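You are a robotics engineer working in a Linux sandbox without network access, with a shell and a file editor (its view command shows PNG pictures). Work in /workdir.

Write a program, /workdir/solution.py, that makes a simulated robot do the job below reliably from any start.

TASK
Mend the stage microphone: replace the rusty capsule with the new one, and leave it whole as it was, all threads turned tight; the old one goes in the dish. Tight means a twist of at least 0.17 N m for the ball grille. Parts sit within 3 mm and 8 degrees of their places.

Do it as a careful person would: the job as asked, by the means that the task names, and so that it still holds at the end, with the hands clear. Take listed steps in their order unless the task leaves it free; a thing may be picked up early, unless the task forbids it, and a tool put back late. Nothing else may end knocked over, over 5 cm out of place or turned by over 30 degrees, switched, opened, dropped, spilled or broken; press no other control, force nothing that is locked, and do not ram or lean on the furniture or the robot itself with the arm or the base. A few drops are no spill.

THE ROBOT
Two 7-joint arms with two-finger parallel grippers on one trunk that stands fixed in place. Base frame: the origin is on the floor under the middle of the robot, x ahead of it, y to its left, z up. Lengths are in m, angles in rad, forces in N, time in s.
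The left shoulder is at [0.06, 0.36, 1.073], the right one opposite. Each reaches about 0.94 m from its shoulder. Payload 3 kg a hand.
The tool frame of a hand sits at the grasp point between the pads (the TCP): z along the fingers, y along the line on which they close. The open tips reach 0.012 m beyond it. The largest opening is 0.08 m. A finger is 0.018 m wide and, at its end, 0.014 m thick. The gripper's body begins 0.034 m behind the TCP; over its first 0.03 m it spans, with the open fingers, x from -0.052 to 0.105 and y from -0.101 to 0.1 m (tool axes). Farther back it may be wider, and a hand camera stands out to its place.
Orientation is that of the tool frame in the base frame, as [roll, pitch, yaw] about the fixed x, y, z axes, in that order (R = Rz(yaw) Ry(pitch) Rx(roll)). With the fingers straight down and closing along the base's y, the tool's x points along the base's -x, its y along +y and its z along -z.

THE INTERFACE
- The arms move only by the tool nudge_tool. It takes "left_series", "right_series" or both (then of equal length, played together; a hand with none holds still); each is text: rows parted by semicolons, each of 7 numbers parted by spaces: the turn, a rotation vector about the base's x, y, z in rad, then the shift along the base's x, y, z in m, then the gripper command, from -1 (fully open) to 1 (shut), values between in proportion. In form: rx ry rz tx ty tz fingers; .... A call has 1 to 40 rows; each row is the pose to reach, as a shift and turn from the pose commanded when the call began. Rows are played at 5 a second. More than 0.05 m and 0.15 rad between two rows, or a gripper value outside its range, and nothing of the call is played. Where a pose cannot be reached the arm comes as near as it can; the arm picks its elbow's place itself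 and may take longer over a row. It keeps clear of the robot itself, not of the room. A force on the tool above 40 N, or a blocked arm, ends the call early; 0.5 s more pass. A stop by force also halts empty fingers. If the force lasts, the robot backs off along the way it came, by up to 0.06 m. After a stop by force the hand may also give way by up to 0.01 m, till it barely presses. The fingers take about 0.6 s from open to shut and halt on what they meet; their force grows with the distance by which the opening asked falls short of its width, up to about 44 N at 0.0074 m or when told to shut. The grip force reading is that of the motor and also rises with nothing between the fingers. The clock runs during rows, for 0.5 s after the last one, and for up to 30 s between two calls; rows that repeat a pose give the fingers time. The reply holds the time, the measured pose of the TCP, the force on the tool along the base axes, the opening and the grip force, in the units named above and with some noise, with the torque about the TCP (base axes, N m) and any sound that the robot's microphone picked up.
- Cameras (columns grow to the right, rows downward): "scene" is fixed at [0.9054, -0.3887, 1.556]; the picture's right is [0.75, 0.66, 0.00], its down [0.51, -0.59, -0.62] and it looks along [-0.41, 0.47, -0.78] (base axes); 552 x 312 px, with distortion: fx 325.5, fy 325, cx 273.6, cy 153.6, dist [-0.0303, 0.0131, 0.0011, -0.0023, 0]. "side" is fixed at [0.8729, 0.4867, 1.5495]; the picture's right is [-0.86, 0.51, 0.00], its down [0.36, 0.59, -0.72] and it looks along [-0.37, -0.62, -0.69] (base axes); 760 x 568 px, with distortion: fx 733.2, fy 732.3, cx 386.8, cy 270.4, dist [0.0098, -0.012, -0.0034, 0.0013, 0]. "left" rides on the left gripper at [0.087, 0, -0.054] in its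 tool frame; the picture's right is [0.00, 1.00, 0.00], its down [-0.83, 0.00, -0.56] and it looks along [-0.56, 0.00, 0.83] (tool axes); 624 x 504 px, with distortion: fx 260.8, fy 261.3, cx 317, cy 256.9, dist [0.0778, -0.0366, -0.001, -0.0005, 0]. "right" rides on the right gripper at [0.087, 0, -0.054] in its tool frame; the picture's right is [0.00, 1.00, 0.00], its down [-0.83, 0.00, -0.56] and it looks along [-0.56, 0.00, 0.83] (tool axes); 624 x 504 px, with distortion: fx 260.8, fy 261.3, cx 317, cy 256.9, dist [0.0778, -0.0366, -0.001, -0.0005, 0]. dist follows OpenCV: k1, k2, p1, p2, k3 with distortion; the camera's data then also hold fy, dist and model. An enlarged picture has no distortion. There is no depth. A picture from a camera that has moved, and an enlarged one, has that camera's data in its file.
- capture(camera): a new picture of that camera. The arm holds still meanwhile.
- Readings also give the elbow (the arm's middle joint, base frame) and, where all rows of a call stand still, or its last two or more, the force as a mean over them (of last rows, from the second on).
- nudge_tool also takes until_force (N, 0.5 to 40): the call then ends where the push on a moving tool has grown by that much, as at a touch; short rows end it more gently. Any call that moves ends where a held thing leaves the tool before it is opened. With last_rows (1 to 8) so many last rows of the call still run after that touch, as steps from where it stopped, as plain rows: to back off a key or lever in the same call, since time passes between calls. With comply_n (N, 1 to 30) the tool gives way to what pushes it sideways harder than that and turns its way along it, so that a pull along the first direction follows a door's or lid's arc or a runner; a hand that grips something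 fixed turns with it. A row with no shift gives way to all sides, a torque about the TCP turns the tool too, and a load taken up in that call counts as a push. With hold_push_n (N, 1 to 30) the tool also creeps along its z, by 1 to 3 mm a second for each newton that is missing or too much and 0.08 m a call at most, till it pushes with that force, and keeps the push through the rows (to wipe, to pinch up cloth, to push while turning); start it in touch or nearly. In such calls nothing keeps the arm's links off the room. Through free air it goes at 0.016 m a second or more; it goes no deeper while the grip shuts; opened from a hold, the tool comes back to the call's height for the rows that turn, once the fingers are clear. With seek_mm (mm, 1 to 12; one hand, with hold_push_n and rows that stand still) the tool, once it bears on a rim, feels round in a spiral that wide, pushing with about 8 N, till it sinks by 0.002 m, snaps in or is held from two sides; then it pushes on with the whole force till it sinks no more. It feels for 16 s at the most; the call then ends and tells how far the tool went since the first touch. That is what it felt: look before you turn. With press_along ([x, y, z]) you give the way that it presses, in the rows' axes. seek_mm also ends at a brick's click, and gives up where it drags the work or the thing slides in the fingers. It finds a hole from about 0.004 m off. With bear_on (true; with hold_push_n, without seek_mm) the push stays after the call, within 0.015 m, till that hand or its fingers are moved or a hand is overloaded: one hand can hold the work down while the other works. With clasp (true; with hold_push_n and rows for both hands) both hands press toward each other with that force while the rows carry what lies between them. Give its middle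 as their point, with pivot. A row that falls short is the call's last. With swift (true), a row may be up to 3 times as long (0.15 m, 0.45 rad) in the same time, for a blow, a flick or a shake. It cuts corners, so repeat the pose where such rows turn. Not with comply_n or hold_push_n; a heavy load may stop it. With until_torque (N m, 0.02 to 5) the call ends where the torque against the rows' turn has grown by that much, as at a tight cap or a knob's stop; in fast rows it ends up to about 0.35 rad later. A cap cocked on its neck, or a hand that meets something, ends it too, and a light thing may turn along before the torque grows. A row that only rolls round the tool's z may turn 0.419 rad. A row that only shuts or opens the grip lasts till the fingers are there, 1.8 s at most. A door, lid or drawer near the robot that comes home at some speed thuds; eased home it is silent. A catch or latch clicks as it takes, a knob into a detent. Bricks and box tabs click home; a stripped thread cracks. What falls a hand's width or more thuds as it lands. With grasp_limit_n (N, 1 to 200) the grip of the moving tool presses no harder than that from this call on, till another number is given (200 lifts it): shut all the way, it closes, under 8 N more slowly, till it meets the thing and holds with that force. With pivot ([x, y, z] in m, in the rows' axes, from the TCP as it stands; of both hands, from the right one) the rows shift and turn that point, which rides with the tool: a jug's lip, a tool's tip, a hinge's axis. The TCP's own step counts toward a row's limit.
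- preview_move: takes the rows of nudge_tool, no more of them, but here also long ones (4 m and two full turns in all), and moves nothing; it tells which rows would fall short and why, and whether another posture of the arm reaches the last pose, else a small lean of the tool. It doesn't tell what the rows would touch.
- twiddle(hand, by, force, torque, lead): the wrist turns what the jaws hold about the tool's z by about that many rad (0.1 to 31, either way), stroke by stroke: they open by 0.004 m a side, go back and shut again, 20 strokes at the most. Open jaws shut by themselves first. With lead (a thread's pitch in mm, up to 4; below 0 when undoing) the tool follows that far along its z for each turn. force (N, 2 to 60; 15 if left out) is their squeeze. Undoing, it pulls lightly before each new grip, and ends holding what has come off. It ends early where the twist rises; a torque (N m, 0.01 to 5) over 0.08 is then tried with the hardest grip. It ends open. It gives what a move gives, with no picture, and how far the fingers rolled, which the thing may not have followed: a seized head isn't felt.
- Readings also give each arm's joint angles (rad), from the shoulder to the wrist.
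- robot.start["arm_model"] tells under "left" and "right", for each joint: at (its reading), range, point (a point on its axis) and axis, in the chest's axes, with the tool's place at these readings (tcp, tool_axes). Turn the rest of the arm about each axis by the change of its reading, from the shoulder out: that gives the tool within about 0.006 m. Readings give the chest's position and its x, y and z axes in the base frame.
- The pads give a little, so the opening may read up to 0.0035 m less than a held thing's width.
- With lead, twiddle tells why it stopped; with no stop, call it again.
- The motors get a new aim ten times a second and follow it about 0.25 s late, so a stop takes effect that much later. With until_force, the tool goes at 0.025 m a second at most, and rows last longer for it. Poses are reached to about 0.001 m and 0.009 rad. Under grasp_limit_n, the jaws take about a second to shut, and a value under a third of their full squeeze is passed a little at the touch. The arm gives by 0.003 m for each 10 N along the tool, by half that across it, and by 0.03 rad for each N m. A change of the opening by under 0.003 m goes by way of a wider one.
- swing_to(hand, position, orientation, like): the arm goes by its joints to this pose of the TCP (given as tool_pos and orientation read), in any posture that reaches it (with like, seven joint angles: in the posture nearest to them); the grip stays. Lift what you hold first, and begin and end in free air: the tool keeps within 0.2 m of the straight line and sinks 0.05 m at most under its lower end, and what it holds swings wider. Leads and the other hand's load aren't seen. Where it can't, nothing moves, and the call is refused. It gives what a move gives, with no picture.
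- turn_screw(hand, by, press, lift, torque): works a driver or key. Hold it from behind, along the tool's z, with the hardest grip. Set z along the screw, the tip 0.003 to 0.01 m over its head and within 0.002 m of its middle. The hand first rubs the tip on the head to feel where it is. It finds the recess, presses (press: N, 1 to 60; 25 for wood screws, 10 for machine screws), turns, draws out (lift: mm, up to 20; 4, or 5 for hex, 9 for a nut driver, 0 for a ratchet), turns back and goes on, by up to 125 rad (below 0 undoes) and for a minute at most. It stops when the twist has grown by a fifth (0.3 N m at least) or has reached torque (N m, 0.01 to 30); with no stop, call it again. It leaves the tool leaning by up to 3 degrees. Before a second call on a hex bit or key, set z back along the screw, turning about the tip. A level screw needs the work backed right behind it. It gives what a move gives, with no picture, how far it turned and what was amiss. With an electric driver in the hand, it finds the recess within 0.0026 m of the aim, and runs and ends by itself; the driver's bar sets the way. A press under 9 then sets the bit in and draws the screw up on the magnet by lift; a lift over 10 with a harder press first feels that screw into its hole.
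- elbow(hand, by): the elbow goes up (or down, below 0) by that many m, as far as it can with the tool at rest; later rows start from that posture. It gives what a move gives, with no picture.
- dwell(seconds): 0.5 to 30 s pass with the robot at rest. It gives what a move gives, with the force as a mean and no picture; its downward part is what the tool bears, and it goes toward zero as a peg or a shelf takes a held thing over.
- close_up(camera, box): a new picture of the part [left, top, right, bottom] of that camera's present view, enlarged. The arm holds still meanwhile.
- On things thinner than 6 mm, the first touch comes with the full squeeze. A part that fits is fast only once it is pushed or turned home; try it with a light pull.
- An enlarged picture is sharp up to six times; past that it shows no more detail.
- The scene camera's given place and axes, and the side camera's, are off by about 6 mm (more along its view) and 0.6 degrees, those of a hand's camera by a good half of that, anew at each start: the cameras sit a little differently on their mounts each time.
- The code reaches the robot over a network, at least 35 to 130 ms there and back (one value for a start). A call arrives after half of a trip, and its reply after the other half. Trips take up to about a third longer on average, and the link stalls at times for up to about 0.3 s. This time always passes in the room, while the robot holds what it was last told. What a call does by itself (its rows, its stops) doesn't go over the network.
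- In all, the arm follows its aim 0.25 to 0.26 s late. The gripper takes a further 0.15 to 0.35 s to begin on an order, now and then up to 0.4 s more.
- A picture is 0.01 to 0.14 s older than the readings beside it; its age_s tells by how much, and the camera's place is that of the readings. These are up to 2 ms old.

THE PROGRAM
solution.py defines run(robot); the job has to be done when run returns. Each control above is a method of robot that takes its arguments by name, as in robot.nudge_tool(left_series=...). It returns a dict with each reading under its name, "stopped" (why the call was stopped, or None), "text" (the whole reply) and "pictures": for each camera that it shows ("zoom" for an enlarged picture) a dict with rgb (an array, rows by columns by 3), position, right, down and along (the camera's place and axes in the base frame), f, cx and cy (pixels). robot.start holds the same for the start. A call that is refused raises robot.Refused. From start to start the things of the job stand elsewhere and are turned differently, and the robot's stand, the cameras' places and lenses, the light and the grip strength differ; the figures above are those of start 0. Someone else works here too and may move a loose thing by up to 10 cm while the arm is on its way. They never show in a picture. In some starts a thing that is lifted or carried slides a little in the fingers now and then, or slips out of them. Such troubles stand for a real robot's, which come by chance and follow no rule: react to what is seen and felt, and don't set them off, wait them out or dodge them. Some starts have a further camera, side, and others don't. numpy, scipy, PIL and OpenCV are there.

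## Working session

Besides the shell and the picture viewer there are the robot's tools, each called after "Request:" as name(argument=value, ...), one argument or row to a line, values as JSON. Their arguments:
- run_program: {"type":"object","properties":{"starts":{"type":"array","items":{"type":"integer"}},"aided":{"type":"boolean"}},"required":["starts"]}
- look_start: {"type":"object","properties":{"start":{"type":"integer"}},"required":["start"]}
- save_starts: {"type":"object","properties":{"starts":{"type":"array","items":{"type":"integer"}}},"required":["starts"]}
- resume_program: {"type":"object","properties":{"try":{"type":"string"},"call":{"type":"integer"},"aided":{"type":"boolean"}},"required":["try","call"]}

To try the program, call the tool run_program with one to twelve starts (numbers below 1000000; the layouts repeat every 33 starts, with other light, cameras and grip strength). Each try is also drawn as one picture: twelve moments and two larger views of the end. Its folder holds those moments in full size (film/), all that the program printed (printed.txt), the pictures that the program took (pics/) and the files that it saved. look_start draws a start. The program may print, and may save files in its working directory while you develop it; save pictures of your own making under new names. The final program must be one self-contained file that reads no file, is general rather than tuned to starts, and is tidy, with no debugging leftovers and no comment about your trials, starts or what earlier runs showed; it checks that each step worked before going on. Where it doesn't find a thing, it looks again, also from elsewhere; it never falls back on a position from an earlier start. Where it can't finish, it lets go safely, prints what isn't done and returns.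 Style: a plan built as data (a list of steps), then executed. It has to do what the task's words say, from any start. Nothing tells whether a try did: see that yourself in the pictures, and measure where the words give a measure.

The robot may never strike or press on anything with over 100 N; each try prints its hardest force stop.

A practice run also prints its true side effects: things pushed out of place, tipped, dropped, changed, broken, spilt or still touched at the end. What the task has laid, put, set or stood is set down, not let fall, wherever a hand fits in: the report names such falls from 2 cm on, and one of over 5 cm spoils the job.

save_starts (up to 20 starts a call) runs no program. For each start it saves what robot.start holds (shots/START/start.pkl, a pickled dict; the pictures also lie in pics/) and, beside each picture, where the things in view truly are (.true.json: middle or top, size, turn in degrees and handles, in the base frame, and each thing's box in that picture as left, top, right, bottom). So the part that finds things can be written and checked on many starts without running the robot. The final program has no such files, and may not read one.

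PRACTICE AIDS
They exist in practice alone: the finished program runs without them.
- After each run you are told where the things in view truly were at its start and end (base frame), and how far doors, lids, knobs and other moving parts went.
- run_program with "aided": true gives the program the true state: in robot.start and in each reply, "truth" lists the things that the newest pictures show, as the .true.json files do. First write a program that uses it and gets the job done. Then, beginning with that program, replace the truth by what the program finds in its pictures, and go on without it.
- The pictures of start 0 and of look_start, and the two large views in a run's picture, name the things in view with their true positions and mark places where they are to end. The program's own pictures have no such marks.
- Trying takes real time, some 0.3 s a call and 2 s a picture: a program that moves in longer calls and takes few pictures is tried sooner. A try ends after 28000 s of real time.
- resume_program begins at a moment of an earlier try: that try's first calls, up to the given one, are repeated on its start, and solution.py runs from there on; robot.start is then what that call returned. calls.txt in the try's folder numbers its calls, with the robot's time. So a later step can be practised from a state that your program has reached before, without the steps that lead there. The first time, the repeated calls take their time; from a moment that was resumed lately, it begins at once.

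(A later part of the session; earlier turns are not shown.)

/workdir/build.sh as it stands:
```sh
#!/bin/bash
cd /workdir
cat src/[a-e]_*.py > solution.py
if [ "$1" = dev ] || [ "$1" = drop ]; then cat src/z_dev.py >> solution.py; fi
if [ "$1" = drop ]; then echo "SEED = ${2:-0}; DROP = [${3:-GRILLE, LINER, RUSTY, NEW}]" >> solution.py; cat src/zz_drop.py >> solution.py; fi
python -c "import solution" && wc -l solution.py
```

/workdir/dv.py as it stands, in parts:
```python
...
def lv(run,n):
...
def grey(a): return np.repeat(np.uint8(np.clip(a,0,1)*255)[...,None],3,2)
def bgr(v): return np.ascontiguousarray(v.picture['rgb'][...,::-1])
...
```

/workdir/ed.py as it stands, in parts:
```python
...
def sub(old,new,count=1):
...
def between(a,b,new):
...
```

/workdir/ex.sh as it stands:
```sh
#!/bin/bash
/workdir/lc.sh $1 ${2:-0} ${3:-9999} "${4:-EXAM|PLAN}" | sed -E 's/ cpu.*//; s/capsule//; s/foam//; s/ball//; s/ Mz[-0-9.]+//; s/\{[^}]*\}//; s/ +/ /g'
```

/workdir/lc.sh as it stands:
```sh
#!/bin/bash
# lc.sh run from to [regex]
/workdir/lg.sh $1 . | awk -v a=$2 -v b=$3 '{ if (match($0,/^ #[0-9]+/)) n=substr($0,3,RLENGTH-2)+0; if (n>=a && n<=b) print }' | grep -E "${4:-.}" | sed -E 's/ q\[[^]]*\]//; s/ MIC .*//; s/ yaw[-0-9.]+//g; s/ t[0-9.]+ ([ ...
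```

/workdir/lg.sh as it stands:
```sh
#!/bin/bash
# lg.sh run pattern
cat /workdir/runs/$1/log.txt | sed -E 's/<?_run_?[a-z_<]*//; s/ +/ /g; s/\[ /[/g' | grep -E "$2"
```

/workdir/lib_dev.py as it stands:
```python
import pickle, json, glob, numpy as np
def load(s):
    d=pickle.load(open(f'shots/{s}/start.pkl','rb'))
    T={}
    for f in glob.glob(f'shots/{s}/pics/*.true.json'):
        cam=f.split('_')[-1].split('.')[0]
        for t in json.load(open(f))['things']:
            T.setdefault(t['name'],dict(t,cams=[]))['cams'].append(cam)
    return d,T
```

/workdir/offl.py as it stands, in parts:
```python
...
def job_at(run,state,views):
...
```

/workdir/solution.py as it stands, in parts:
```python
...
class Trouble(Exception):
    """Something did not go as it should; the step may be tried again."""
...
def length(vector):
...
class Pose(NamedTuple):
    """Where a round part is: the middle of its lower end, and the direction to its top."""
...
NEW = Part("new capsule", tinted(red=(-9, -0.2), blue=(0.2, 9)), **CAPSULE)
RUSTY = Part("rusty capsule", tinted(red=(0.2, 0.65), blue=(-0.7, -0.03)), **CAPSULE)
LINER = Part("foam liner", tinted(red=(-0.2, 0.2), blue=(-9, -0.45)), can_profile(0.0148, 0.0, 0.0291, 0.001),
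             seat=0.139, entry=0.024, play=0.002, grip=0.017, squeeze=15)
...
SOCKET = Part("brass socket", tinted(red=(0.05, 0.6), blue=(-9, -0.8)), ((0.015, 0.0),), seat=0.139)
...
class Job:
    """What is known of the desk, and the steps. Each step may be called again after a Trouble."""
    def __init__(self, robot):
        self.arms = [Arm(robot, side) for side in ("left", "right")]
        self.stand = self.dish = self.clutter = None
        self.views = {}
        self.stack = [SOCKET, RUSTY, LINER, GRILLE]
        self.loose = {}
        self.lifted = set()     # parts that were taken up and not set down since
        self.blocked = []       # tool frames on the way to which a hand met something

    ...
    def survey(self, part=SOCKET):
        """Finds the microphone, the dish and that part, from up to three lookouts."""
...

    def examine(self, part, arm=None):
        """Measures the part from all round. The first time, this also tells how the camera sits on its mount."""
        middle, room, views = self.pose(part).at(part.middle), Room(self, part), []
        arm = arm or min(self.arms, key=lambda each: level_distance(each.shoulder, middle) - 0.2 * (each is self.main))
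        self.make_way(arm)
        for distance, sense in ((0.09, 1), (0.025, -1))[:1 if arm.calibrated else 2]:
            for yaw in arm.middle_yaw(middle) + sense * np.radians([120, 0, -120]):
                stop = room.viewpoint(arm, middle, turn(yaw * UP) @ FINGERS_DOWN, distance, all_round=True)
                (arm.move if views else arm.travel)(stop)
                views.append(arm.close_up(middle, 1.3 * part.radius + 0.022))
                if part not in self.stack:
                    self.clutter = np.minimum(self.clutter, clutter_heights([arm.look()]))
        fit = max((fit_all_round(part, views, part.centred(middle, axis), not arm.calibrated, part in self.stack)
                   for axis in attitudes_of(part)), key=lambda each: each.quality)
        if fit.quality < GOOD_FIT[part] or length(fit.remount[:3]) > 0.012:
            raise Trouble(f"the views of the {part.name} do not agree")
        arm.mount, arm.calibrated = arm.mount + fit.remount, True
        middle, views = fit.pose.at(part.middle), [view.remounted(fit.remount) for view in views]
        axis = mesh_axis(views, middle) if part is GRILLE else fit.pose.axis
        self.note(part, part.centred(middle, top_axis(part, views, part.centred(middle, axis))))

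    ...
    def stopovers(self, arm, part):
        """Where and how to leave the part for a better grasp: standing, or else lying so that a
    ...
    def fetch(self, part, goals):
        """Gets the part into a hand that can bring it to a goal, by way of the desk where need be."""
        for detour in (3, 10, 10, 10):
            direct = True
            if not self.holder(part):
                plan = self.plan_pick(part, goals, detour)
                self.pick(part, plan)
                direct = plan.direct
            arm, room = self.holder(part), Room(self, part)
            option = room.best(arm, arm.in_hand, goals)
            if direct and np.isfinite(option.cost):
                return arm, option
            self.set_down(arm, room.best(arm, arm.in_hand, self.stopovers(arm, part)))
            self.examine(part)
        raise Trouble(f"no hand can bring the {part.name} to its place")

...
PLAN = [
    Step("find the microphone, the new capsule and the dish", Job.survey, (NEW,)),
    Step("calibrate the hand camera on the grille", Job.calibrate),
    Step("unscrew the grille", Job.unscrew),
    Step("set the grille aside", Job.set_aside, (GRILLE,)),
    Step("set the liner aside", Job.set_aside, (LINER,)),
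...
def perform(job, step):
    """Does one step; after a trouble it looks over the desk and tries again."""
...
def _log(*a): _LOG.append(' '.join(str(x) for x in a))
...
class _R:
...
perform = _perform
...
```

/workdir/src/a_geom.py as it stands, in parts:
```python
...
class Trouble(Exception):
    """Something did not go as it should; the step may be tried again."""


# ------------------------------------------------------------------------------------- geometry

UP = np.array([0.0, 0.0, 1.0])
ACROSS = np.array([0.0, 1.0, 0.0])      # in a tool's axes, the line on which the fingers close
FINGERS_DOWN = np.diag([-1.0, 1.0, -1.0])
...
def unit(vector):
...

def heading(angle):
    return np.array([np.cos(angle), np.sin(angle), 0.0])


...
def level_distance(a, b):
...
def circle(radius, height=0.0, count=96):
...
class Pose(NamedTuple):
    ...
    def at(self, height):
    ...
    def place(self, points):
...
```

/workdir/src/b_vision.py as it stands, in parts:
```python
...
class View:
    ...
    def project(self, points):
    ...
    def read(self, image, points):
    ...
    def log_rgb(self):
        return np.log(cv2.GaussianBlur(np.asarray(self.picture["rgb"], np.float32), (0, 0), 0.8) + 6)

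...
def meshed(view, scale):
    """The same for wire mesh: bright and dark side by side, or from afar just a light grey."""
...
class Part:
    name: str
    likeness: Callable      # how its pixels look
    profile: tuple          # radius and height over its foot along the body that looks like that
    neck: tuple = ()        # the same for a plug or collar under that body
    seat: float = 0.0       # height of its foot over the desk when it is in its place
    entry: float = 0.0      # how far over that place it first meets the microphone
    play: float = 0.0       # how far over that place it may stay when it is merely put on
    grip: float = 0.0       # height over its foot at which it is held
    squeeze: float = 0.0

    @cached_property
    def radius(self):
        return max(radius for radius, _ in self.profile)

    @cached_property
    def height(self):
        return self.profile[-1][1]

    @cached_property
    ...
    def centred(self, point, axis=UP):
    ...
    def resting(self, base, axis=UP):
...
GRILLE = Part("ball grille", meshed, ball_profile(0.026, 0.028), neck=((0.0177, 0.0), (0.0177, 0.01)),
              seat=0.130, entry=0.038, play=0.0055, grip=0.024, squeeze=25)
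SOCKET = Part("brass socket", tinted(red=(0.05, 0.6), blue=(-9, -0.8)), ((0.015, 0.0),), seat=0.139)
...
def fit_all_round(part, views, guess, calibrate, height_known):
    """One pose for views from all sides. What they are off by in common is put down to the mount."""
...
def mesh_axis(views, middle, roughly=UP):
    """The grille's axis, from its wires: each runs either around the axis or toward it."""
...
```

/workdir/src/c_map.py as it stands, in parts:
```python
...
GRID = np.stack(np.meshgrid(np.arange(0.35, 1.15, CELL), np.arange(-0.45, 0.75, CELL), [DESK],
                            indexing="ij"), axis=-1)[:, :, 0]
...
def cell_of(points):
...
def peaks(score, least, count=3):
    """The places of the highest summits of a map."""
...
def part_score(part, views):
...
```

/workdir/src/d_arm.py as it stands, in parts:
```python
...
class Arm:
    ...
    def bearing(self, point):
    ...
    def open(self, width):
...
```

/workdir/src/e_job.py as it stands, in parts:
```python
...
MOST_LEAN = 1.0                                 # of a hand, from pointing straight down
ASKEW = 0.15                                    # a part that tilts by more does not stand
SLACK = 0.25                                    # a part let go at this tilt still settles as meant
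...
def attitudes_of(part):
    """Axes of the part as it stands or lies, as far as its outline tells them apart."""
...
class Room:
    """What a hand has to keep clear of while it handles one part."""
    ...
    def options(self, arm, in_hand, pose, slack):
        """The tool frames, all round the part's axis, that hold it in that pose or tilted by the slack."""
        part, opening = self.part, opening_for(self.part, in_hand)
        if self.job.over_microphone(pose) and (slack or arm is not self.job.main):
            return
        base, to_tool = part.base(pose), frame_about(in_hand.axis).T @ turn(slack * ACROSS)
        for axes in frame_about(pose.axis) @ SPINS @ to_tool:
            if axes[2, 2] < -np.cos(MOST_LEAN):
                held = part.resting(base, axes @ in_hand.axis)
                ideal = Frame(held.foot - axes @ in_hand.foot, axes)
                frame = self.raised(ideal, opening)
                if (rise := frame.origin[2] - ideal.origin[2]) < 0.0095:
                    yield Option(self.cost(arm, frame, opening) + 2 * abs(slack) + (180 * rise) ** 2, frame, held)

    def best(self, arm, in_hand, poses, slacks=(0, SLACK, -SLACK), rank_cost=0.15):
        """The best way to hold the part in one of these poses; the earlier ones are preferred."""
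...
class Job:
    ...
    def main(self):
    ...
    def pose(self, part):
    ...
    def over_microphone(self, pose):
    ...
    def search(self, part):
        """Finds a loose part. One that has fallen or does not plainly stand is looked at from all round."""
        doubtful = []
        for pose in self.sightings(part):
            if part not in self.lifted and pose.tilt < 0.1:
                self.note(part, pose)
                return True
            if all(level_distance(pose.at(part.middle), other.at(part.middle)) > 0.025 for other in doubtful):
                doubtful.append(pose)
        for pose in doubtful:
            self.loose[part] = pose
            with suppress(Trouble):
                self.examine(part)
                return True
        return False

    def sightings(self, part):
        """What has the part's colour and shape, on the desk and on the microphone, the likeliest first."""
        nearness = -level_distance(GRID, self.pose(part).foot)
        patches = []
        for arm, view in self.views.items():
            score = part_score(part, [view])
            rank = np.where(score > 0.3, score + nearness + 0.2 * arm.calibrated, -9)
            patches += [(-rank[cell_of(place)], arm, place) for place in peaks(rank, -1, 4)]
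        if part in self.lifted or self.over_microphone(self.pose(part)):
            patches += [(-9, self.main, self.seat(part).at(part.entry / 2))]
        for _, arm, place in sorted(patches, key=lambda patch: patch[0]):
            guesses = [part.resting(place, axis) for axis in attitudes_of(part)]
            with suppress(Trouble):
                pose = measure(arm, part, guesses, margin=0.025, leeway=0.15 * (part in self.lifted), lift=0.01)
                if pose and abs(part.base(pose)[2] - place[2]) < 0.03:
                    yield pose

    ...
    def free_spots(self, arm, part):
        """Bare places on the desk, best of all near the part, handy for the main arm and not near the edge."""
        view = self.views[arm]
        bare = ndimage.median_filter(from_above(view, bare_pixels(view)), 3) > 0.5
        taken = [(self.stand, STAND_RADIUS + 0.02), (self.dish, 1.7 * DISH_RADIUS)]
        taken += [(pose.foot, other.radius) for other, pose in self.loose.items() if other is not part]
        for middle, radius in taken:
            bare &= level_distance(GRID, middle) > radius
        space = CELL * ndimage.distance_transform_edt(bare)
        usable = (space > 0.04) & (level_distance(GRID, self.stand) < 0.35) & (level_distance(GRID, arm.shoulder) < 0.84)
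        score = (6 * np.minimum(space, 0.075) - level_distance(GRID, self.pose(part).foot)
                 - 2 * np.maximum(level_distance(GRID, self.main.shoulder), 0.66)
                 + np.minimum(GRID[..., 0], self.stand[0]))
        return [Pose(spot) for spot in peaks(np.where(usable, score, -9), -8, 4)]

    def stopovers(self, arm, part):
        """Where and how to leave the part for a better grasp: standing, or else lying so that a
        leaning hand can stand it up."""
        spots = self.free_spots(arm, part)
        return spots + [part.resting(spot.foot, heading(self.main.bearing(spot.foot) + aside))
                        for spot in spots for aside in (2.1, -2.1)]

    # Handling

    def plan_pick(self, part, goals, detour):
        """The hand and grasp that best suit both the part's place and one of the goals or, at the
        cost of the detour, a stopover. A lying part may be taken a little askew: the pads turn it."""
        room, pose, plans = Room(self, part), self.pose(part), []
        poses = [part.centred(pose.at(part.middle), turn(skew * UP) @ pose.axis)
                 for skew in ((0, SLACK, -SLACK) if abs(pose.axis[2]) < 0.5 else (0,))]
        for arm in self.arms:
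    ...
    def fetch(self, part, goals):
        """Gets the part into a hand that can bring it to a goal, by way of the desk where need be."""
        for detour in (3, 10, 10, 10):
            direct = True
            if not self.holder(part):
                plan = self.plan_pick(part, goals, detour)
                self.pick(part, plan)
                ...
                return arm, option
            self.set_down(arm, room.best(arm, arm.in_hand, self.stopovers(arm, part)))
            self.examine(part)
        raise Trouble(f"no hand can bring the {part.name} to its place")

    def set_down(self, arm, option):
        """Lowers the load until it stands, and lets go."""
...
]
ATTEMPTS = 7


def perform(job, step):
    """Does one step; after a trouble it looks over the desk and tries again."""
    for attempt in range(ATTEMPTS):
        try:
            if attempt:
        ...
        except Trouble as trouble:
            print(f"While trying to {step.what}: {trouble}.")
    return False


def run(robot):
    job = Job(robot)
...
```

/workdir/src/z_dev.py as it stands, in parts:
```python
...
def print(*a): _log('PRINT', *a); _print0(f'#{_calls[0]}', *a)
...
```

```bash
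cd /workdir && ./ex.sh 030_start7 75 520 EXAM | sed -E 's/views.*tilt([0-9]+) TRUE/\1/' | tr '\n' ';' | cut -c1-900; cat > e_.py <<'EOF'
from ed import *
sub('''    squeeze: float = 0.0
''','''    squeeze: float = 0.0
    rests: tuple = (np.pi / 2,)     # tilts at which it stays lying on the desk
''')
sub("play=0.0055, grip=0.024, squeeze=25)","play=0.0055, grip=0.024, squeeze=25, rests=(0.65, 2.32))")
between('''        spots = self.free_spots(arm, part)
        return spots +''','    # Handling','''        spots = self.free_spots(arm, part)
        tilts = [tilt for tilt in part.rests if tilt < self.pose(part).tilt - 0.2] or part.rests[:1]
        return spots + [part.resting(spot.foot, heading(self.main.bearing(spot.foot) + aside, tilt))
                        for tilt in tilts for aside in (2.1, -2.1, 0.7, -0.7) for spot in spots]

''')
sub('''def heading(angle):
    return np.array([np.cos(angle), np.sin(angle), 0.0])''','''def heading(angle, tilt=np.pi / 2):
    return np.array([np.cos(angle) * np.sin(tilt), np.sin(angle) * np.sin(tilt), np.cos(tilt)])''')
sub("if part not in self.lifted and pose.tilt < 0.1:","if part not in self.lifted and max(pose.tilt, self.pose(part).tilt) < 0.1:")
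EOF
python e_.py; ./build.sh drop 3 "GRILLE"
```

```text
 EXAMINE grille 132 [739. 218. 776.] z0.736 tilt132; EXAMINE grille 150 [691. 303. 776.] z0.737 tilt151; EXAMINE grille 151 [706. 321. 776.] z0.736 tilt151; EXAMINE grille 150 [692. 302. 776.] z0.74 tilt151; EXAMINE grille 150 [718. 306. 776.] z0.739 tilt151; EXAMINE grille 151 [696. 357. 776.] z0.74 tilt151; EXAMINE grille 150 [693. 364. 776.] z0.736 tilt151; EXAMINE grille 151 [677. 221. 776.] z0.739 tilt151; EXAMINE grille 150 [636. 168. 776.] z0.737 tilt151; EXAMINE grille 151 [689. 186. 776.] z0.738 tilt151; EXAMINE grille 48 [666. 178. 776.] z0.733 tilt133; EXAMINE grille 131 [666. 178. 776.] z0.733 tilt133; EXAMINE grille 151 [697. 319. 776.] z0.736 tilt151; EXAMINE grille 30 [679. 298. 776.] z0.736 tilt151;
1471 solution.py
```

Request:
run_program(
  starts=[3],
  aided=true,
)

```text
start 3: the program ran to its end; ended at 453 s after 250 calls; force stops 0; side effects: none; picture: runs/031_start3/film.png
truly, at the start (base frame, m): stage microphone handle middle [0.773, 0.223, 0.82], turned -57.0 degrees; new capsule middle [0.73, 0.085, 0.766], turned 48.0 degrees; ball grille middle [0.773, 0.223, 0.907], turned -57.0 degrees; scrap top [0.79, -0.045, 0.754], turned -90.0 degrees
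truly, at the end (base frame, m): stage microphone handle middle [0.774, 0.223, 0.82], turned -59.0 degrees; new capsule middle [0.774, 0.223, 0.897], turned 83.0 degrees; ball grille middle [0.774, 0.223, 0.907], turned 15.0 degrees; rusty capsule middle [0.794, -0.049, 0.77], turned -86.0 degrees; scrap top [0.79, -0.045, 0.754], turned -90.0 degrees
truly, parts that move: charger switch turns from -12 (shut) to 12 (open) degrees: -12 at the start, -12 to -12 on the way, -12 at the end; second spring contact slides from 0 (shut) to 4 (open) mm: -0 at the start, -0 to -0 on the way, -0 at the end; first spring contact slides from 0 (shut) to 4 (open) mm: -0 at the start, -0 to -0 on the way, -0 at the end; top drawer unit drawer slides from 0 (shut) to 405 (open) mm: 0 at the start, 0 to 0 on the way, 0 at the end
#74 While trying to set the grille aside: TEST DROP of the ball grille.
#244 The ball grille was tightened with 0.42 N m.
#250 The microphone is mended, and the rusty capsule is in the dish.
```

```bash
cd /workdir && ./ex.sh 030_start7 75 520 EXAM | grep -E "tilt(48|30) "; cat > t_a.py <<'EOF'
from dv import *
import re
ims=[]
run='030_start7'
for l in open(f'runs/{run}/log.txt'):
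    m=re.search(r'EXAMINE ball grille views (\d+) (\d+) .*tilt(48|30) TRUE',l)
    if not m or len(ims)>=6: continue
    n=int(m[1]); V=[lv(run,k) for k in (n,n+2,n+4)]; mid=V[0].args[0]
    f=max((fit_all_round(GRILLE,V,GRILLE.centred(mid,a),False,False) for a in attitudes_of(GRILLE)),key=lambda e:e.quality)
    c=f.pose.at(GRILLE.middle); ax=-mesh_axis(V,c); p=GRILLE.centred(c,ax)
    for v in V:
        im=bgr(v); fa=unit(v.camera.origin-c)@ax; q=GRILLE.centred(c,-np.sign(fa)*ax)
        i,o=(q.place(circle(s*.0177,0)) for s in (.74,.9))
        print(n,'%.2f'%fa,(v.read(v.log_rgb,o)-v.read(v.log_rgb,i)).mean(0).max())
        for x in np.vstack([v.project(i)[::4],v.project(o)[::4]]): cv2.circle(im,tuple(np.int32(x)),2,(0,255,0),-1)
        ims.append(cv2.resize(im,(240,240)))
cv2.imwrite('v/a.png',np.hstack(ims))
EOF
python t_a.py
```

```text
 EXAMINE grille views 139 144 [667. 180. 774.31] [-0.5 -0.55 0.67] tilt48 TRUE [666. 178. 776.] z0.733 tilt133
 EXAMINE grille views 173 178 [679.35 298.48 774.43] [-0.5 -0.05 0.86] tilt30 TRUE [679. 298. 776.] z0.736 tilt151
139 -0.75 0.0
139 -0.19 0.0
139 -0.02 -0.16354662
173 -0.78 0.16228332
173 -0.74 0.22791153
173 -0.31 0.0
```

View /workdir/v/a.png

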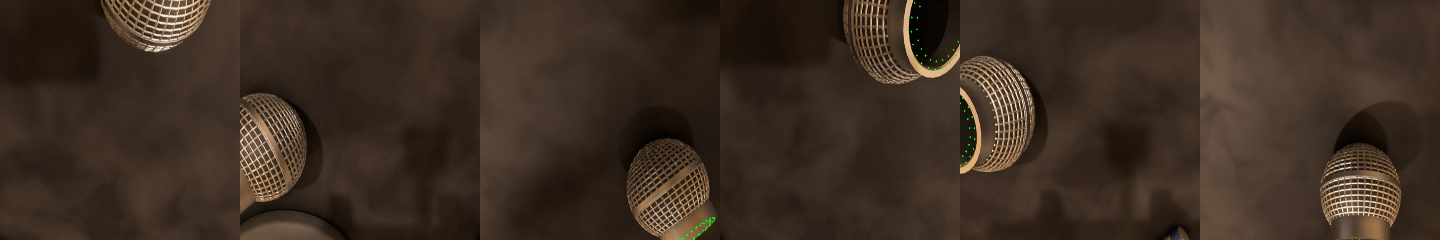

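```bash
cd /workdir && cat > e_.py <<'EOF'
from ed import *
sub('''            raise Trouble(f"the views of the {part.name} do not agree")
''','''            raise Trouble(f"the views of the {part.name} do not agree")
        if length(fit.pose.at(part.middle) - middle) > margin:
            raise Trouble(f"the {part.name} is not where it was")
''')
sub("def examine(self, part, arm=None):","def examine(self, part, arm=None, margin=0.024):",1)
sub("1.3 * part.radius + 0.022))","1.3 * part.radius + margin))")
sub('''self.stopovers(arm, part)))
            self.examine(part)''','''self.stopovers(arm, part)))
            self.lifted.add(part)
            self.examine(part)''')
sub("# parts that were taken up and not set down since","# parts that were taken up and have not been set down as meant since")
EOF
python e_.py
cat > src/zz_resume.py <<'EOF'
# ======================= DEV: resume with one step
def run(robot):
    now = robot.start
    r = _R(robot); r.start = _pk.loads(_b64.b64decode(FIRST))
    for k, p in r.start['pictures'].items(): p['rgb'] = np.zeros(p['rgb'], np.uint8)
    try:
        job = Job(r); s = _pk.loads(_b64.b64decode(STATE)); P = {p.name: p for p in (NEW, RUSTY, LINER, GRILLE, SOCKET)}
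        job.stand, job.dish = s['stand'], s['dish']; job.stack = [P[n] for n in s['stack']]; job.loose = {P[n]: Pose(*p) for n, p in s['loose'].items()}
        for a, x in zip(job.arms, s['arms']):
            a.mount, a.neutral, a.calibrated = x[:3]; a.readings = now; a.aim = a.tool
        part = PLAN[STEPS[0]].arguments[0]
        job.loose[part] = job.pose(part); job.stack = [p for p in job.stack if p is not part]; job.lifted.add(part)
        job.survey(part)
        for k in STEPS: print(perform(job, PLAN[k]))
        job.examine(part)
    except Exception: _log(_tb.format_exc()); print(_tb.format_exc()[-300:])
    finally: open('log.txt', 'w').write('\n'.join(_LOG) + '\n')
EOF
cat > mkres.py <<'EOF'
import sys,pickle,base64,os,glob
run,call,steps=sys.argv[1],int(sys.argv[2]),sys.argv[3]
d=pickle.load(open(f'shots/{int(run.split("start")[1])}/start.pkl','rb'))
for p in d['pictures'].values(): p['rgb']=p['rgb'].shape
st=[f for f in sorted(glob.glob(f'runs/{run}/state*.pkl')) if int(f[-7:-4])<=call][-1]
os.system('./build.sh dev')
open('solution.py','a').write(f'import base64 as _b64\nFIRST={base64.b64encode(pickle.dumps(d))!r}\nSTATE={base64.b64encode(open(st,"rb").read())!r}\nSTEPS=[{steps}]\n'+open('src/zz_resume.py').read())
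EOF
python mkres.py 030_start3 75 3
```

```text
1455 solution.py
```

Request:
resume_program(
  try="030_start3",
  call=76,
  aided=true,
)

```text
start 3: the program ran to its end; ended at 369 s after 124 calls; force stops 0; side effects: none; picture: runs/032_start3/film.png
truly, at the start (base frame, m): stage microphone handle middle [0.773, 0.223, 0.82], turned -57.0 degrees; new capsule middle [0.73, 0.085, 0.766], turned 48.0 degrees; ball grille middle [0.773, 0.223, 0.907], turned -57.0 degrees; scrap top [0.79, -0.045, 0.754], turned -90.0 degrees
truly, at the end (base frame, m): stage microphone handle middle [0.773, 0.222, 0.82], turned -55.0 degrees; new capsule middle [0.73, 0.085, 0.766], turned 48.0 degrees; foam liner middle [0.772, 0.221, 0.904], turned -56.0 degrees; ball grille middle [0.719, 0.408, 0.777], turned 139.0 degrees; scrap top [0.79, -0.045, 0.754], turned -90.0 degrees; marker middle [0.908, 0.398, 0.757], turned -86.0 degrees; charger switch middle [0.957, 0.336, 0.78], turned to -12.0 degrees (shut -12.0, open 12.0); drive middle [0.968, 0.49, 0.808], turned -90.0 degrees; pen middle [0.909, 0.604, 0.754], turned -93.0 degrees; battery charger middle [0.993, 0.31, 0.765], turned -90.0 degrees; drive middle [1.01, 0.49, 0.808], turned -90.0 degrees; battery middle [0.96, 0.233, 0.757], turned -82.0 degrees; drive rack middle [1.01, 0.49, 0.765], turned -90.0 degrees; battery middle [0.95, 0.2, 0.757], turned -104.0 degrees; drive middle [1.052, 0.49, 0.808], turned -90.0 degrees; drive dock middle [1.003, 0.65, 0.777], turned -90.0 degrees
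truly, parts that move: charger switch turns from -12 (shut) to 12 (open) degrees: -12 at the start, -12 to -12 on the way, -12 at the end; copy button slides from 0 (shut) to 2 (open) mm: -0 at the start, -0 to -0 on the way, -0 at the end; first spring contact slides from 0 (shut) to 4 (open) mm: -0 at the start, -0 to -0 on the way, -0 at the end; second spring contact slides from 0 (shut) to 4 (open) mm: -0 at the start, -0 to -0 on the way, -0 at the end; top drawer unit drawer slides from 0 (shut) to 405 (open) mm: 0 at the start, 0 to 0 on the way, 0 at the end
#71 While trying to set the grille aside: the views of the ball grille do not agree.
#113 True
```

```bash
cd /workdir && ./ex.sh 032_start3 0 999 'EXAM|PLAN|move<set_down' | sed -E 's/ err.*w0.[0-9]+//; s/<fetch<set_aside//'
```

```text
 EXAMINE grille views 12 17 [677.12 311.16 776.15] [-0.48 -0.08 -0.87] tilt151 TRUE [677. 311. 776.] z0.739 tilt151
 PLAN grille left in_hand [0.17 0. 0.98] lean20 camz0.31 direct False cost1.0 8.1
 #33 l move<set_down n13 p[718.5 409. 777.5] [720. 407. 782.] z0.738 tilt132
 #34 l move<set_down n14 p[717.5 408.9 771.9] [719. 407. 776.] z0.733 tilt132
 EXAMINE grille views 21 26 [713.39 403.78 776.37] [-0.29 0.69 -0.66] tilt131 TRUE [713. 404. 776.] z0.732 tilt133
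 PLAN grille left in_hand [0.98 0. 0.17] lean31 camz-0.52 direct False cost1.9 14.9
 #59 l move<set_down n13 p[720.8 404.7 786.1] [721. 406. 787.] z0.742 tilt52
 #60 l move<set_down n15 p[721.4 406.3 780. ] [722. 407. 781.] z0.736 tilt52
 EXAMINE grille views 30 35 [722.38 406.99 776.18] [-0.44 -0.9 0. ] tilt90 TRUE [676. 311. 775.] z0.735 tilt78
 EXAMINE grille views 47 52 [676.92 310.84 775.28] [0.4 0.89 0.22] tilt77 TRUE [676. 311. 775.] z0.735 tilt78
 PLAN grille left in_hand [-0.5 0. -0.87] lean47 camz0.73 direct True cost1.8 2.5
 #110 l move<set_down<set_aside n13 p[719.5 408.7 780.5] [719. 409. 783.] z0.756 tilt1
 #111 l move<set_down<set_aside n15 p[719.5 408.6 773.7] [719. 408. 777.] z0.75 tilt0
 EXAMINE grille views 56 61 [719.85 408.16 776.91] [0. 0. 1.] tilt0 TRUE [719. 408. 777.] z0.75 tilt0
```

```bash
cd /workdir && cat > e_.py <<'EOF'
from ed import *
sub("rests=(0.65, 2.32))","rests=(1.33, 2.31))")
sub('''        if self.job.over_microphone(pose) and (slack or arm is not self.job.main):
            return
''','''        mounted, rolls = self.job.over_microphone(pose), part is GRILLE and pose.tilt > ASKEW
        if (slack and (mounted or rolls)) or (mounted and arm is not self.job.main):
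            return
''')
EOF
python e_.py; python mkres.py 030_start3 75 3
```

```text
1456 solution.py
```

Request:
resume_program(
  try="030_start3",
  call=76,
  aided=true,
)

```text
start 3: the program ran to its end; ended at 280 s after 72 calls; force stops 0; side effects: none; picture: runs/033_start3/film.png
truly, at the start (base frame, m): stage microphone handle middle [0.773, 0.223, 0.82], turned -57.0 degrees; new capsule middle [0.73, 0.085, 0.766], turned 48.0 degrees; ball grille middle [0.773, 0.223, 0.907], turned -57.0 degrees; scrap top [0.79, -0.045, 0.754], turned -90.0 degrees
truly, at the end (base frame, m): stage microphone handle middle [0.773, 0.222, 0.82], turned -55.0 degrees; new capsule middle [0.73, 0.085, 0.766], turned 48.0 degrees; foam liner middle [0.772, 0.221, 0.904], turned -56.0 degrees; ball grille middle [0.733, 0.414, 0.777], turned -4.0 degrees; scrap top [0.79, -0.045, 0.754], turned -90.0 degrees; marker middle [0.908, 0.398, 0.757], turned -86.0 degrees; charger switch middle [0.957, 0.336, 0.78], turned to -12.0 degrees (shut -12.0, open 12.0); drive middle [0.968, 0.49, 0.808], turned -90.0 degrees; pen middle [0.909, 0.604, 0.754], turned -93.0 degrees; battery charger middle [0.993, 0.31, 0.765], turned -90.0 degrees; drive middle [1.01, 0.49, 0.808], turned -90.0 degrees; battery middle [0.96, 0.233, 0.757], turned -82.0 degrees; drive rack middle [1.01, 0.49, 0.765], turned -90.0 degrees; battery middle [0.95, 0.2, 0.757], turned -104.0 degrees; drive middle [1.052, 0.49, 0.808], turned -90.0 degrees; drive dock middle [1.003, 0.65, 0.777], turned -90.0 degrees
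truly, parts that move: charger switch turns from -12 (shut) to 12 (open) degrees: -12 at the start, -12 to -12 on the way, -12 at the end; first spring contact slides from 0 (shut) to 4 (open) mm: -0 at the start, -0 to -0 on the way, -0 at the end; second spring contact slides from 0 (shut) to 4 (open) mm: -0 at the start, -0 to -0 on the way, -0 at the end; top drawer unit drawer slides from 0 (shut) to 405 (open) mm: 0 at the start, 0 to 0 on the way, 0 at the end; copy button slides from 0 (shut) to 2 (open) mm: -0 at the start, -0 to -0 on the way, -0 at the end
#62 True
```

```bash
cd /workdir && ./ex.sh 033_start3 0 999 'EXAM|PLAN|move<set_down' | sed -E 's/ err.*w0.[0-9]+//; s/<fetch<set_aside//'; grep -c . runs/030_start3/calls.txt; ./lc.sh 030_start3 505 560 "open<let_go|view 197"| cut -c1-70
```

```text
 EXAMINE grille views 12 17 [677.27 311. 776.46] [-0.47 -0.08 -0.88] tilt151 TRUE [677. 311. 776.] z0.739 tilt151
 PLAN grille left in_hand [0.87 0. 0.5 ] lean31 camz-0.52 direct False cost2.6 7.7
 #33 l move<set_down n13 p[717.8 409. 780.7] [719. 406. 781.] z0.746 tilt77
 #34 l move<set_down n14 p[717. 409.4 775.4] [719. 407. 775.] z0.741 tilt77
 EXAMINE grille views 21 26 [711.45 401.81 774.35] [-0.62 0.76 0.21] tilt78 TRUE [711. 402. 775.] z0.735 tilt78
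 PLAN grille left in_hand [0.77 0. -0.64] lean28 camz-0.47 direct True cost2.0 3.3
 #59 l move<set_down<set_aside n14 p[720.5 408.1 784.6] [720. 408. 787.] z0.752 tilt14
 #60 l move<set_down<set_aside n15 p[720.7 409.6 778.4] [720. 409. 780.] z0.746 tilt14
 EXAMINE grille views 30 35 [734.05 413.92 777.1 ] [0. 0. 1.] tilt0 TRUE [733. 414. 777.] z0.75 tilt0
991
 #530 l open<let_go<set_down<set_aside n1 p[708.6 489.5 774. ] err[-0.
 #547 l open<let_go<set_down<set_aside n1 p[827.1 367.1 766.7] err[0.5
```

```bash
cd /workdir && sed -i 's/        job.examine(part)$/        job.examine(part); job.draw_back()/' src/zz_resume.py && python mkres.py 030_start3 75 3
```

```text
1456 solution.py
```

Request:
resume_program(
  try="030_start3",
  call=531,
  aided=true,
)

```text
start 3: the program ran to its end; ended at 1044 s after 38 calls; force stops 0; side effects: none; picture: runs/034_start3/film.png
truly, at the start (base frame, m): stage microphone handle middle [0.773, 0.223, 0.82], turned -57.0 degrees; new capsule middle [0.73, 0.085, 0.766], turned 48.0 degrees; ball grille middle [0.773, 0.223, 0.907], turned -57.0 degrees; scrap top [0.79, -0.045, 0.754], turned -90.0 degrees
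truly, at the end (base frame, m): stage microphone handle middle [0.773, 0.222, 0.82], turned -55.0 degrees; new capsule middle [0.73, 0.085, 0.766], turned 48.0 degrees; foam liner middle [0.772, 0.221, 0.904], turned -56.0 degrees; ball grille middle [0.707, 0.49, 0.777], turned -161.0 degrees; scrap top [0.79, -0.045, 0.754], turned -90.0 degrees
truly, parts that move: charger switch turns from -12 (shut) to 12 (open) degrees: -12 at the start, -12 to -12 on the way, -12 at the end; first spring contact slides from 0 (shut) to 4 (open) mm: -0 at the start, -0 to -0 on the way, -0 at the end; second spring contact slides from 0 (shut) to 4 (open) mm: -0 at the start, -0 to -0 on the way, -0 at the end; top drawer unit drawer slides from 0 (shut) to 405 (open) mm: 0 at the start, 0 to 0 on the way, 0 at the end
#38 Traceback (most recent call last):
  File "solution.py", line 1473, in run
    job.survey(part)
    ~~~~~~~~~~^^^^^^
  File "solution.py", line 976, in survey
    raise Trouble("not found: " + (", ".join(sorted(missing)) or part.name))
<run_path>.Trouble: not found: ball grille
```

```bash
cd /workdir && ./ex.sh 034_start3 0 999; python mkres.py 030_start7 74 3
```

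```text
1456 solution.py
```

Request:
resume_program(
  try="030_start7",
  call=75,
  aided=true,
)

```text
start 7: the program ran to its end; ended at 231 s after 66 calls; force stops 0; side effects: sm grille is still touched; picture: runs/035_start7/film.png
truly, at the start (base frame, m): stage microphone handle middle [0.733, 0.075, 0.82], turned -66.0 degrees; new capsule middle [0.769, -0.078, 0.766], turned 10.0 degrees; ball grille middle [0.733, 0.075, 0.907], turned -66.0 degrees; scrap top [0.74, -0.195, 0.754], turned -90.0 degrees; dish middle [0.74, -0.195, 0.761], turned -90.0 degrees
truly, at the end (base frame, m): stage microphone handle middle [0.732, 0.073, 0.82], turned -64.0 degrees; new capsule middle [0.769, -0.078, 0.766], turned 10.0 degrees; foam liner middle [0.732, 0.073, 0.904], turned -64.0 degrees; ball grille middle [0.734, 0.219, 0.868], turned -175.0 degrees; scrap top [0.74, -0.195, 0.754], turned -90.0 degrees; marker middle [0.858, 0.248, 0.757], turned -86.0 degrees; charger switch middle [0.907, 0.186, 0.78], turned to -12.0 degrees (shut -12.0, open 12.0); drive middle [0.918, 0.34, 0.808], turned -90.0 degrees; battery charger middle [0.943, 0.16, 0.765], turned -90.0 degrees; battery middle [0.91, 0.083, 0.757], turned -82.0 degrees; battery middle [0.9, 0.05, 0.757], turned -104.0 degrees; drive middle [0.96, 0.34, 0.808], turned -90.0 degrees; drive rack middle [0.96, 0.34, 0.765], turned -90.0 degrees; pen middle [0.859, 0.454, 0.754], turned -93.0 degrees; drive middle [1.002, 0.34, 0.808], turned -90.0 degrees; battery middle [0.951, 0.001, 0.757], turned -66.0 degrees
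truly, parts that move: charger switch turns from -12 (shut) to 12 (open) degrees: -12 at the start, -12 to -12 on the way, -12 at the end; copy button slides from 0 (shut) to 2 (open) mm: -0 at the start, -0 to -0 on the way, -0 at the end; first spring contact slides from 0 (shut) to 4 (open) mm: -0 at the start, -0 to -0 on the way, -0 at the end; second spring contact slides from 0 (shut) to 4 (open) mm: -0 at the start, -0 to -0 on the way, -0 at the end; top drawer unit drawer slides from 0 (shut) to 405 (open) mm: 0 at the start, 0 to 0 on the way, 0 at the end
#39 While trying to set the grille aside: there is no free place for the ball grille.
#42 While trying to set the grille aside: there is no free place for the ball grille.
#45 While trying to set the grille aside: there is no free place for the ball grille.
#48 While trying to set the grille aside: there is no free place for the ball grille.
#51 While trying to set the grille aside: there is no free place for the ball grille.
#54 While trying to set the grille aside: there is no free place for the ball grille.
#57 While trying to set the grille aside: there is no free place for the ball grille.
#57 False
#66 
    ~~~~~~~~~~~^^^^^^
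  File "solution.py", line 1444, in _examine
    try: _ex0(self, part, arm)
         ~~~~^^^^^^^^^^^^^^^^^
  File "solution.py", line 1045, in examine
    raise Trouble(f"the views of the {part.name} do not agree")
<run_path>.Trouble: the views of the ball grille do not agree
```

```bash
cd /workdir && ./ex.sh 035_start7 0 999
```

```text
 EXAMINE grille views 12 17 [699.49 256.84 775.13] [-0.36 0.68 0.63] tilt51 TRUE [739. 218. 776.] z0.736 tilt132
 EXAMINE grille views 18 23 [738.14 218.56 776.06] [-0.65 0.37 -0.67] tilt132 TRUE [739. 218. 776.] z0.736 tilt132
 PLAN grille left in_hand [0.77 0. 0.64] lean11 camz-0.05 direct False cost0.8 6.0
 EXAMINE grille views 38 43 [737.87 218.94 776.23] [-0.65 0.37 -0.67] tilt132 TRUE [734. 219. 868.] z0.83 tilt134
```

```bash
cd /workdir && ./lc.sh 034_start3 0 14 'fit|MEAS|view' | cut -c1-150 | head -16; ./lc.sh 035_start7 30 39 'MEAS|move|shut|travel' | sed -E 's/ err.*w0/ w0/' | cut -c1-170; ./lg.sh 035_start7 'view [0-9]+ .* look' | head -8 | tr '\n' ';'
```

```text
 #2 view 1 left look
 #3 view 2 right look
 #4 view 3 left close_up
 fit ball grille guess [773.33 220.96 899. ] [0. 0. 1.] -> [770.22 222.31 902.54] [-0. 0. 1.] q0.02 
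 fit ball grille guess [723.79 243.42 899. ] [0. 0. 1.] -> [742.43 237.67 886.62] [-0. -0. 1.] q0.03 
 fit ball grille guess [726.1 242.65 953. ] [-0. -0. -1.] -> [746.16 235.11 943.29] [0. 0. -1.] q0.13 
 MEASURE sightings<search<survey ball grille None TRUE [707. 490. 777.] z0.75 tilt180
 #5 view 4 left close_up
 fit ball grille guess [959. 51. 750.] [0. 0. 1.] -> [972.3 44.86 737.86] [-0. -0. 1.] q0.04 
 fit ball grille guess [1080.7 -0.96 750. ] [0. 0. 1.] -> [1091.7 -4.37 746.61] [0. -0. 1.] q0.04 
 fit ball grille guess [1084.37 -1. 804. ] [-0. -0. -1.] -> [1090.04 -3.39 804.95] [0. 0. -1.] q0.04 
 MEASURE sightings<search<survey ball grille None TRUE [707. 490. 777.] z0.75 tilt180
 #6 view 5 left close_up
 fit ball grille guess [1046. 507. 750.] [0. 0. 1.] -> [1048.21 508.54 748.79] [0. 0. 1.] q0.08 
 fit ball grille guess [989.7 495.25 750. ] [0. 0. 1.] -> [987.82 497.99 745.71] [0. 0. 1.] q0.07 
 fit ball grille guess [992.42 495.84 804. ] [-0. -0. -1.] -> [990.97 498.88 800.31] [0. 0. -1.] q0.10 
 #32 l travel<inspect<pick<fetch<set_aside n20 p[743.1 228.3 995.2] w0.0672
 #33 l travel<inspect<pick<fetch<set_aside n9 p[743.4 230.5 839.2] w0.0672
 MEASURE inspect<pick<fetch<set_aside ball grille [737.85 218.95 776.25] z794.7 tilt133.2 TRUE [739. 218. 776.] z0.736 tilt132
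 #36 l move<pick<fetch<set_aside n16 p[735.3 220.4 773.5] w0.0672 {'until_force': 4}
 #37 l shut<pick<fetch<set_aside n1 p[735.2 220.4 773.6] w0.0498 {'grasp_limit_n': 25}
 #38 l move<lift<pick<fetch<set_aside n9 p[735.7 220.2 794. ] w0.0498 [738. 219. 796.] z0.756 tilt135
 MEASURE measure_load<has_slid<lift<pick<fetch<set_as ball grille [737.23 218.74 796.03] z815.4 tilt135.9 TRUE [738. 219. 796.] z0.756 tilt135
 #1 view 1 left look; #2 view 2 right look; #14 view 13 left look; #17 view 15 left look; #20 view 17 left look; #24 view 19 left look; #27 view 21 left look; #30 view 23 left look;
```

```bash
cd /workdir && cat > t_a.py <<'EOF'
from offl import *
v=lv('034_start3',1); sc=part_score(GRILLE,[v]); t=np.array([.707,.49,.777])
print('score at truth',ndimage.maximum_filter(sc,7)[cell_of(t)],[(np.round(p[:2],2),round(sc[cell_of(p)],2)) for p in peaks(sc,.3,8)])
m=np.int32(v.project(t)); c=lambda im: cv2.resize(im[m[1]-40:m[1]+40,m[0]-40:m[0]+40],(240,240))
cv2.imwrite('v/a.png',np.hstack([c(bgr(v)),c(grey(meshed(v,500)))]))
j=job_at('035_start7',30,[1,2,13,15,17,19,21,23]) if glob.glob('runs/035_start7/state030.pkl') else print(glob.glob('runs/035_start7/state*'))
a=j.main; room=Room(j,GRILLE); S=j.stopovers(a,GRILLE); print(len(S),[np.round(s.foot[:2],2) for s in j.free_spots(a,GRILLE)])
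for ang in (110,120,130,133,136,140):
    ax=np.array([np.sin(np.radians(ang)),0,-np.cos(np.radians(ang))]); ih=GRILLE.centred(-0.004*ax[2]*ax,ax)
    print(ang,[round(room.best(a,ih,[s]).cost,1) for s in S])
EOF
python t_a.py | sed 's/np.float64//g; s/np.float32//g; s/array//g'; ./lc.sh 034_start3 0 40 'fit' | awk '{print $NF}' | tr '\n' ' '
```

```text
score at truth 0.5536821 [(([0.96, 0.05]), (0.99)), (([1.05, 0.51]), (0.98)), (([ 1.08, -0.01]), (0.76)), (([ 0.4 , -0.21]), (0.71)), (([1.03, 0.2 ]), (0.62)), (([1.15, 0.37]), (0.61)), (([0.73, 0.25]), (0.61)), (([ 0.48, -0.11]), (0.59))]
20 [([0.72, 0.35]), ([0.65, 0.21]), ([0.78, 0.18]), ([ 0.65, -0.06])]
110 [inf, inf, inf, inf, (0.9), (2.4), inf, (2.5), (0.9), (1.0), (1.0), inf, (2.3), (2.5), inf, (2.5), inf, inf, inf, inf]
120 [inf, inf, inf, inf, (1.3), (2.7), inf, (2.7), (1.0), (1.1), inf, inf, inf, inf, inf, inf, inf, inf, inf, inf]
130 [inf, inf, inf, inf, (1.6), (3.4), inf, inf, (1.1), (1.1), inf, inf, inf, inf, inf, inf, inf, inf, inf, inf]
133 [inf, inf, inf, inf, (2.3), inf, inf, inf, (1.3), (1.4), inf, inf, inf, inf, inf, inf, inf, inf, inf, inf]
136 [inf, inf, inf, inf, inf, inf, inf, inf, inf, inf, inf, inf, inf, inf, inf, inf, inf, inf, inf, inf]
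140 [inf, inf, inf, inf, inf, inf, inf, inf, inf, inf, inf, inf, inf, inf, inf, inf, inf, inf, inf, inf]
q0.02 q0.03 q0.13 q0.04 q0.04 q0.04 q0.08 q0.07 q0.10 q0.06 q0.12 q0.08 q0.01 q0.11 q0.05 q0.06 q0.09 q0.13 q0.06 q0.02 q0.08 q0.10 q0.11 q0.14 q0.12 q0.07 q0.08 q0.02 q0.01 q0.00 q0.11 q0.03 q0.00 q0.03 q0.01 q0.01 q0.02 q0.00 q0.00 q0.06 q0.06 q0.16 q0.01 q0.05 q0.14 q0.08 q0.04 q0.06 q0.07 q0.16 q0.23 q0.03 q0.01 q0.00 q0.05 q0.09 q0.12 q0.03 q0.03 q0.03 q0.06 q0.02 q0.02 q0.05 q0.03 q0.04 q0.06 q0.02 q0.05 q0.00 q0.12 q0.05 q0.07 q0.06 q0.08 q0.01 q0.09 q0.16 q0.01 q0.00 q0.00 
```

View /workdir/v/a.png

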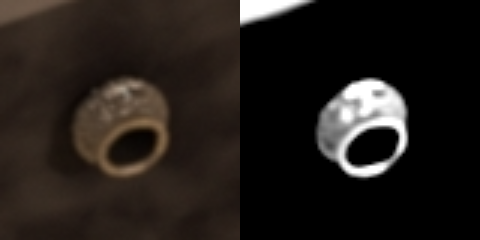

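```bash
cd /workdir && cat > e_.py <<'EOF'
from ed import *
sub("peaks(rank, -1, 4)]","peaks(rank, -1, 7)]")
sub("            if axes[2, 2] < -np.cos(MOST_LEAN):","            if axes[2, 2] < -np.cos(MOST_LEAN + SPARE_LEAN * (arm.load is part)):")
sub('''ASKEW = 0.15 ''','''SPARE_LEAN = 0.12                               # for a load that sits in the fingers other than planned
ASKEW = 0.15 ''')
sub('''            self.set_down(arm, room.best(arm, arm.in_hand, self.stopovers(arm, part)))
''','''            as_it_was = [] if self.over_microphone(self.pose(part)) else [self.pose(part)]
            self.set_down(arm, room.best(arm, arm.in_hand, self.stopovers(arm, part) + as_it_was))
''')
EOF
python e_.py; awk 'length>120{print FILENAME": "FNR": "length}' src/[a-e]_*.py; python - <<'EOF'
import ast,glob,re
s=''.join(open(f).read() for f in sorted(glob.glob('/workdir/src/[a-e]_*.py')))
t=ast.parse(s); names=set()
for n in ast.walk(t):
    if isinstance(n,(ast.FunctionDef,ast.ClassDef)): names.add(n.name)
    if isinstance(n,ast.alias): names.add(n.asname or n.name)
    if isinstance(n,ast.Name) and isinstance(n.ctx,ast.Store): names.add(n.id)
    if isinstance(n,ast.Attribute) and isinstance(n.ctx,ast.Store): names.add(n.attr)
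print([n for n in names if len(re.findall(r'\b'+re.escape(n)+r'\b',s))<2])
EOF
```

```text
src/e_job.py: 314: 121
['run']
```

```bash
cd /workdir && cat > e_.py <<'EOF'
from ed import *
sub('''        usable = (space > 0.04) & (level_distance(GRID, self.stand) < 0.35) & (level_distance(GRID, arm.shoulder) < 0.84)
''','''        handy = (level_distance(GRID, self.stand) < 0.35) & (level_distance(GRID, arm.shoulder) < 0.84)
''')
sub("np.where(usable, score, -9)","np.where(handy & (space > 0.04), score, -9)")
sub('''the step may be tried again."""

''','''the step may be tried again."""


class Missing(Trouble):
    """A thing was not to be seen from any lookout."""

''')
sub('raise Trouble("not found: "','raise Missing("not found: "')
sub("ATTEMPTS = 7\n","ATTEMPTS, SEARCHES = 7, 3\n")
sub('''    for attempt in range(ATTEMPTS):
''','''    searches = 0
    for attempt in range(ATTEMPTS):
''')
sub('''{trouble}.")
    return False''','''{trouble}.")
            searches += isinstance(trouble, Missing)
            if searches == SEARCHES:
                break
    return False''')
EOF
python e_.py; ./build.sh; cp -r src src_v3
```

```text
1387 solution.py
```

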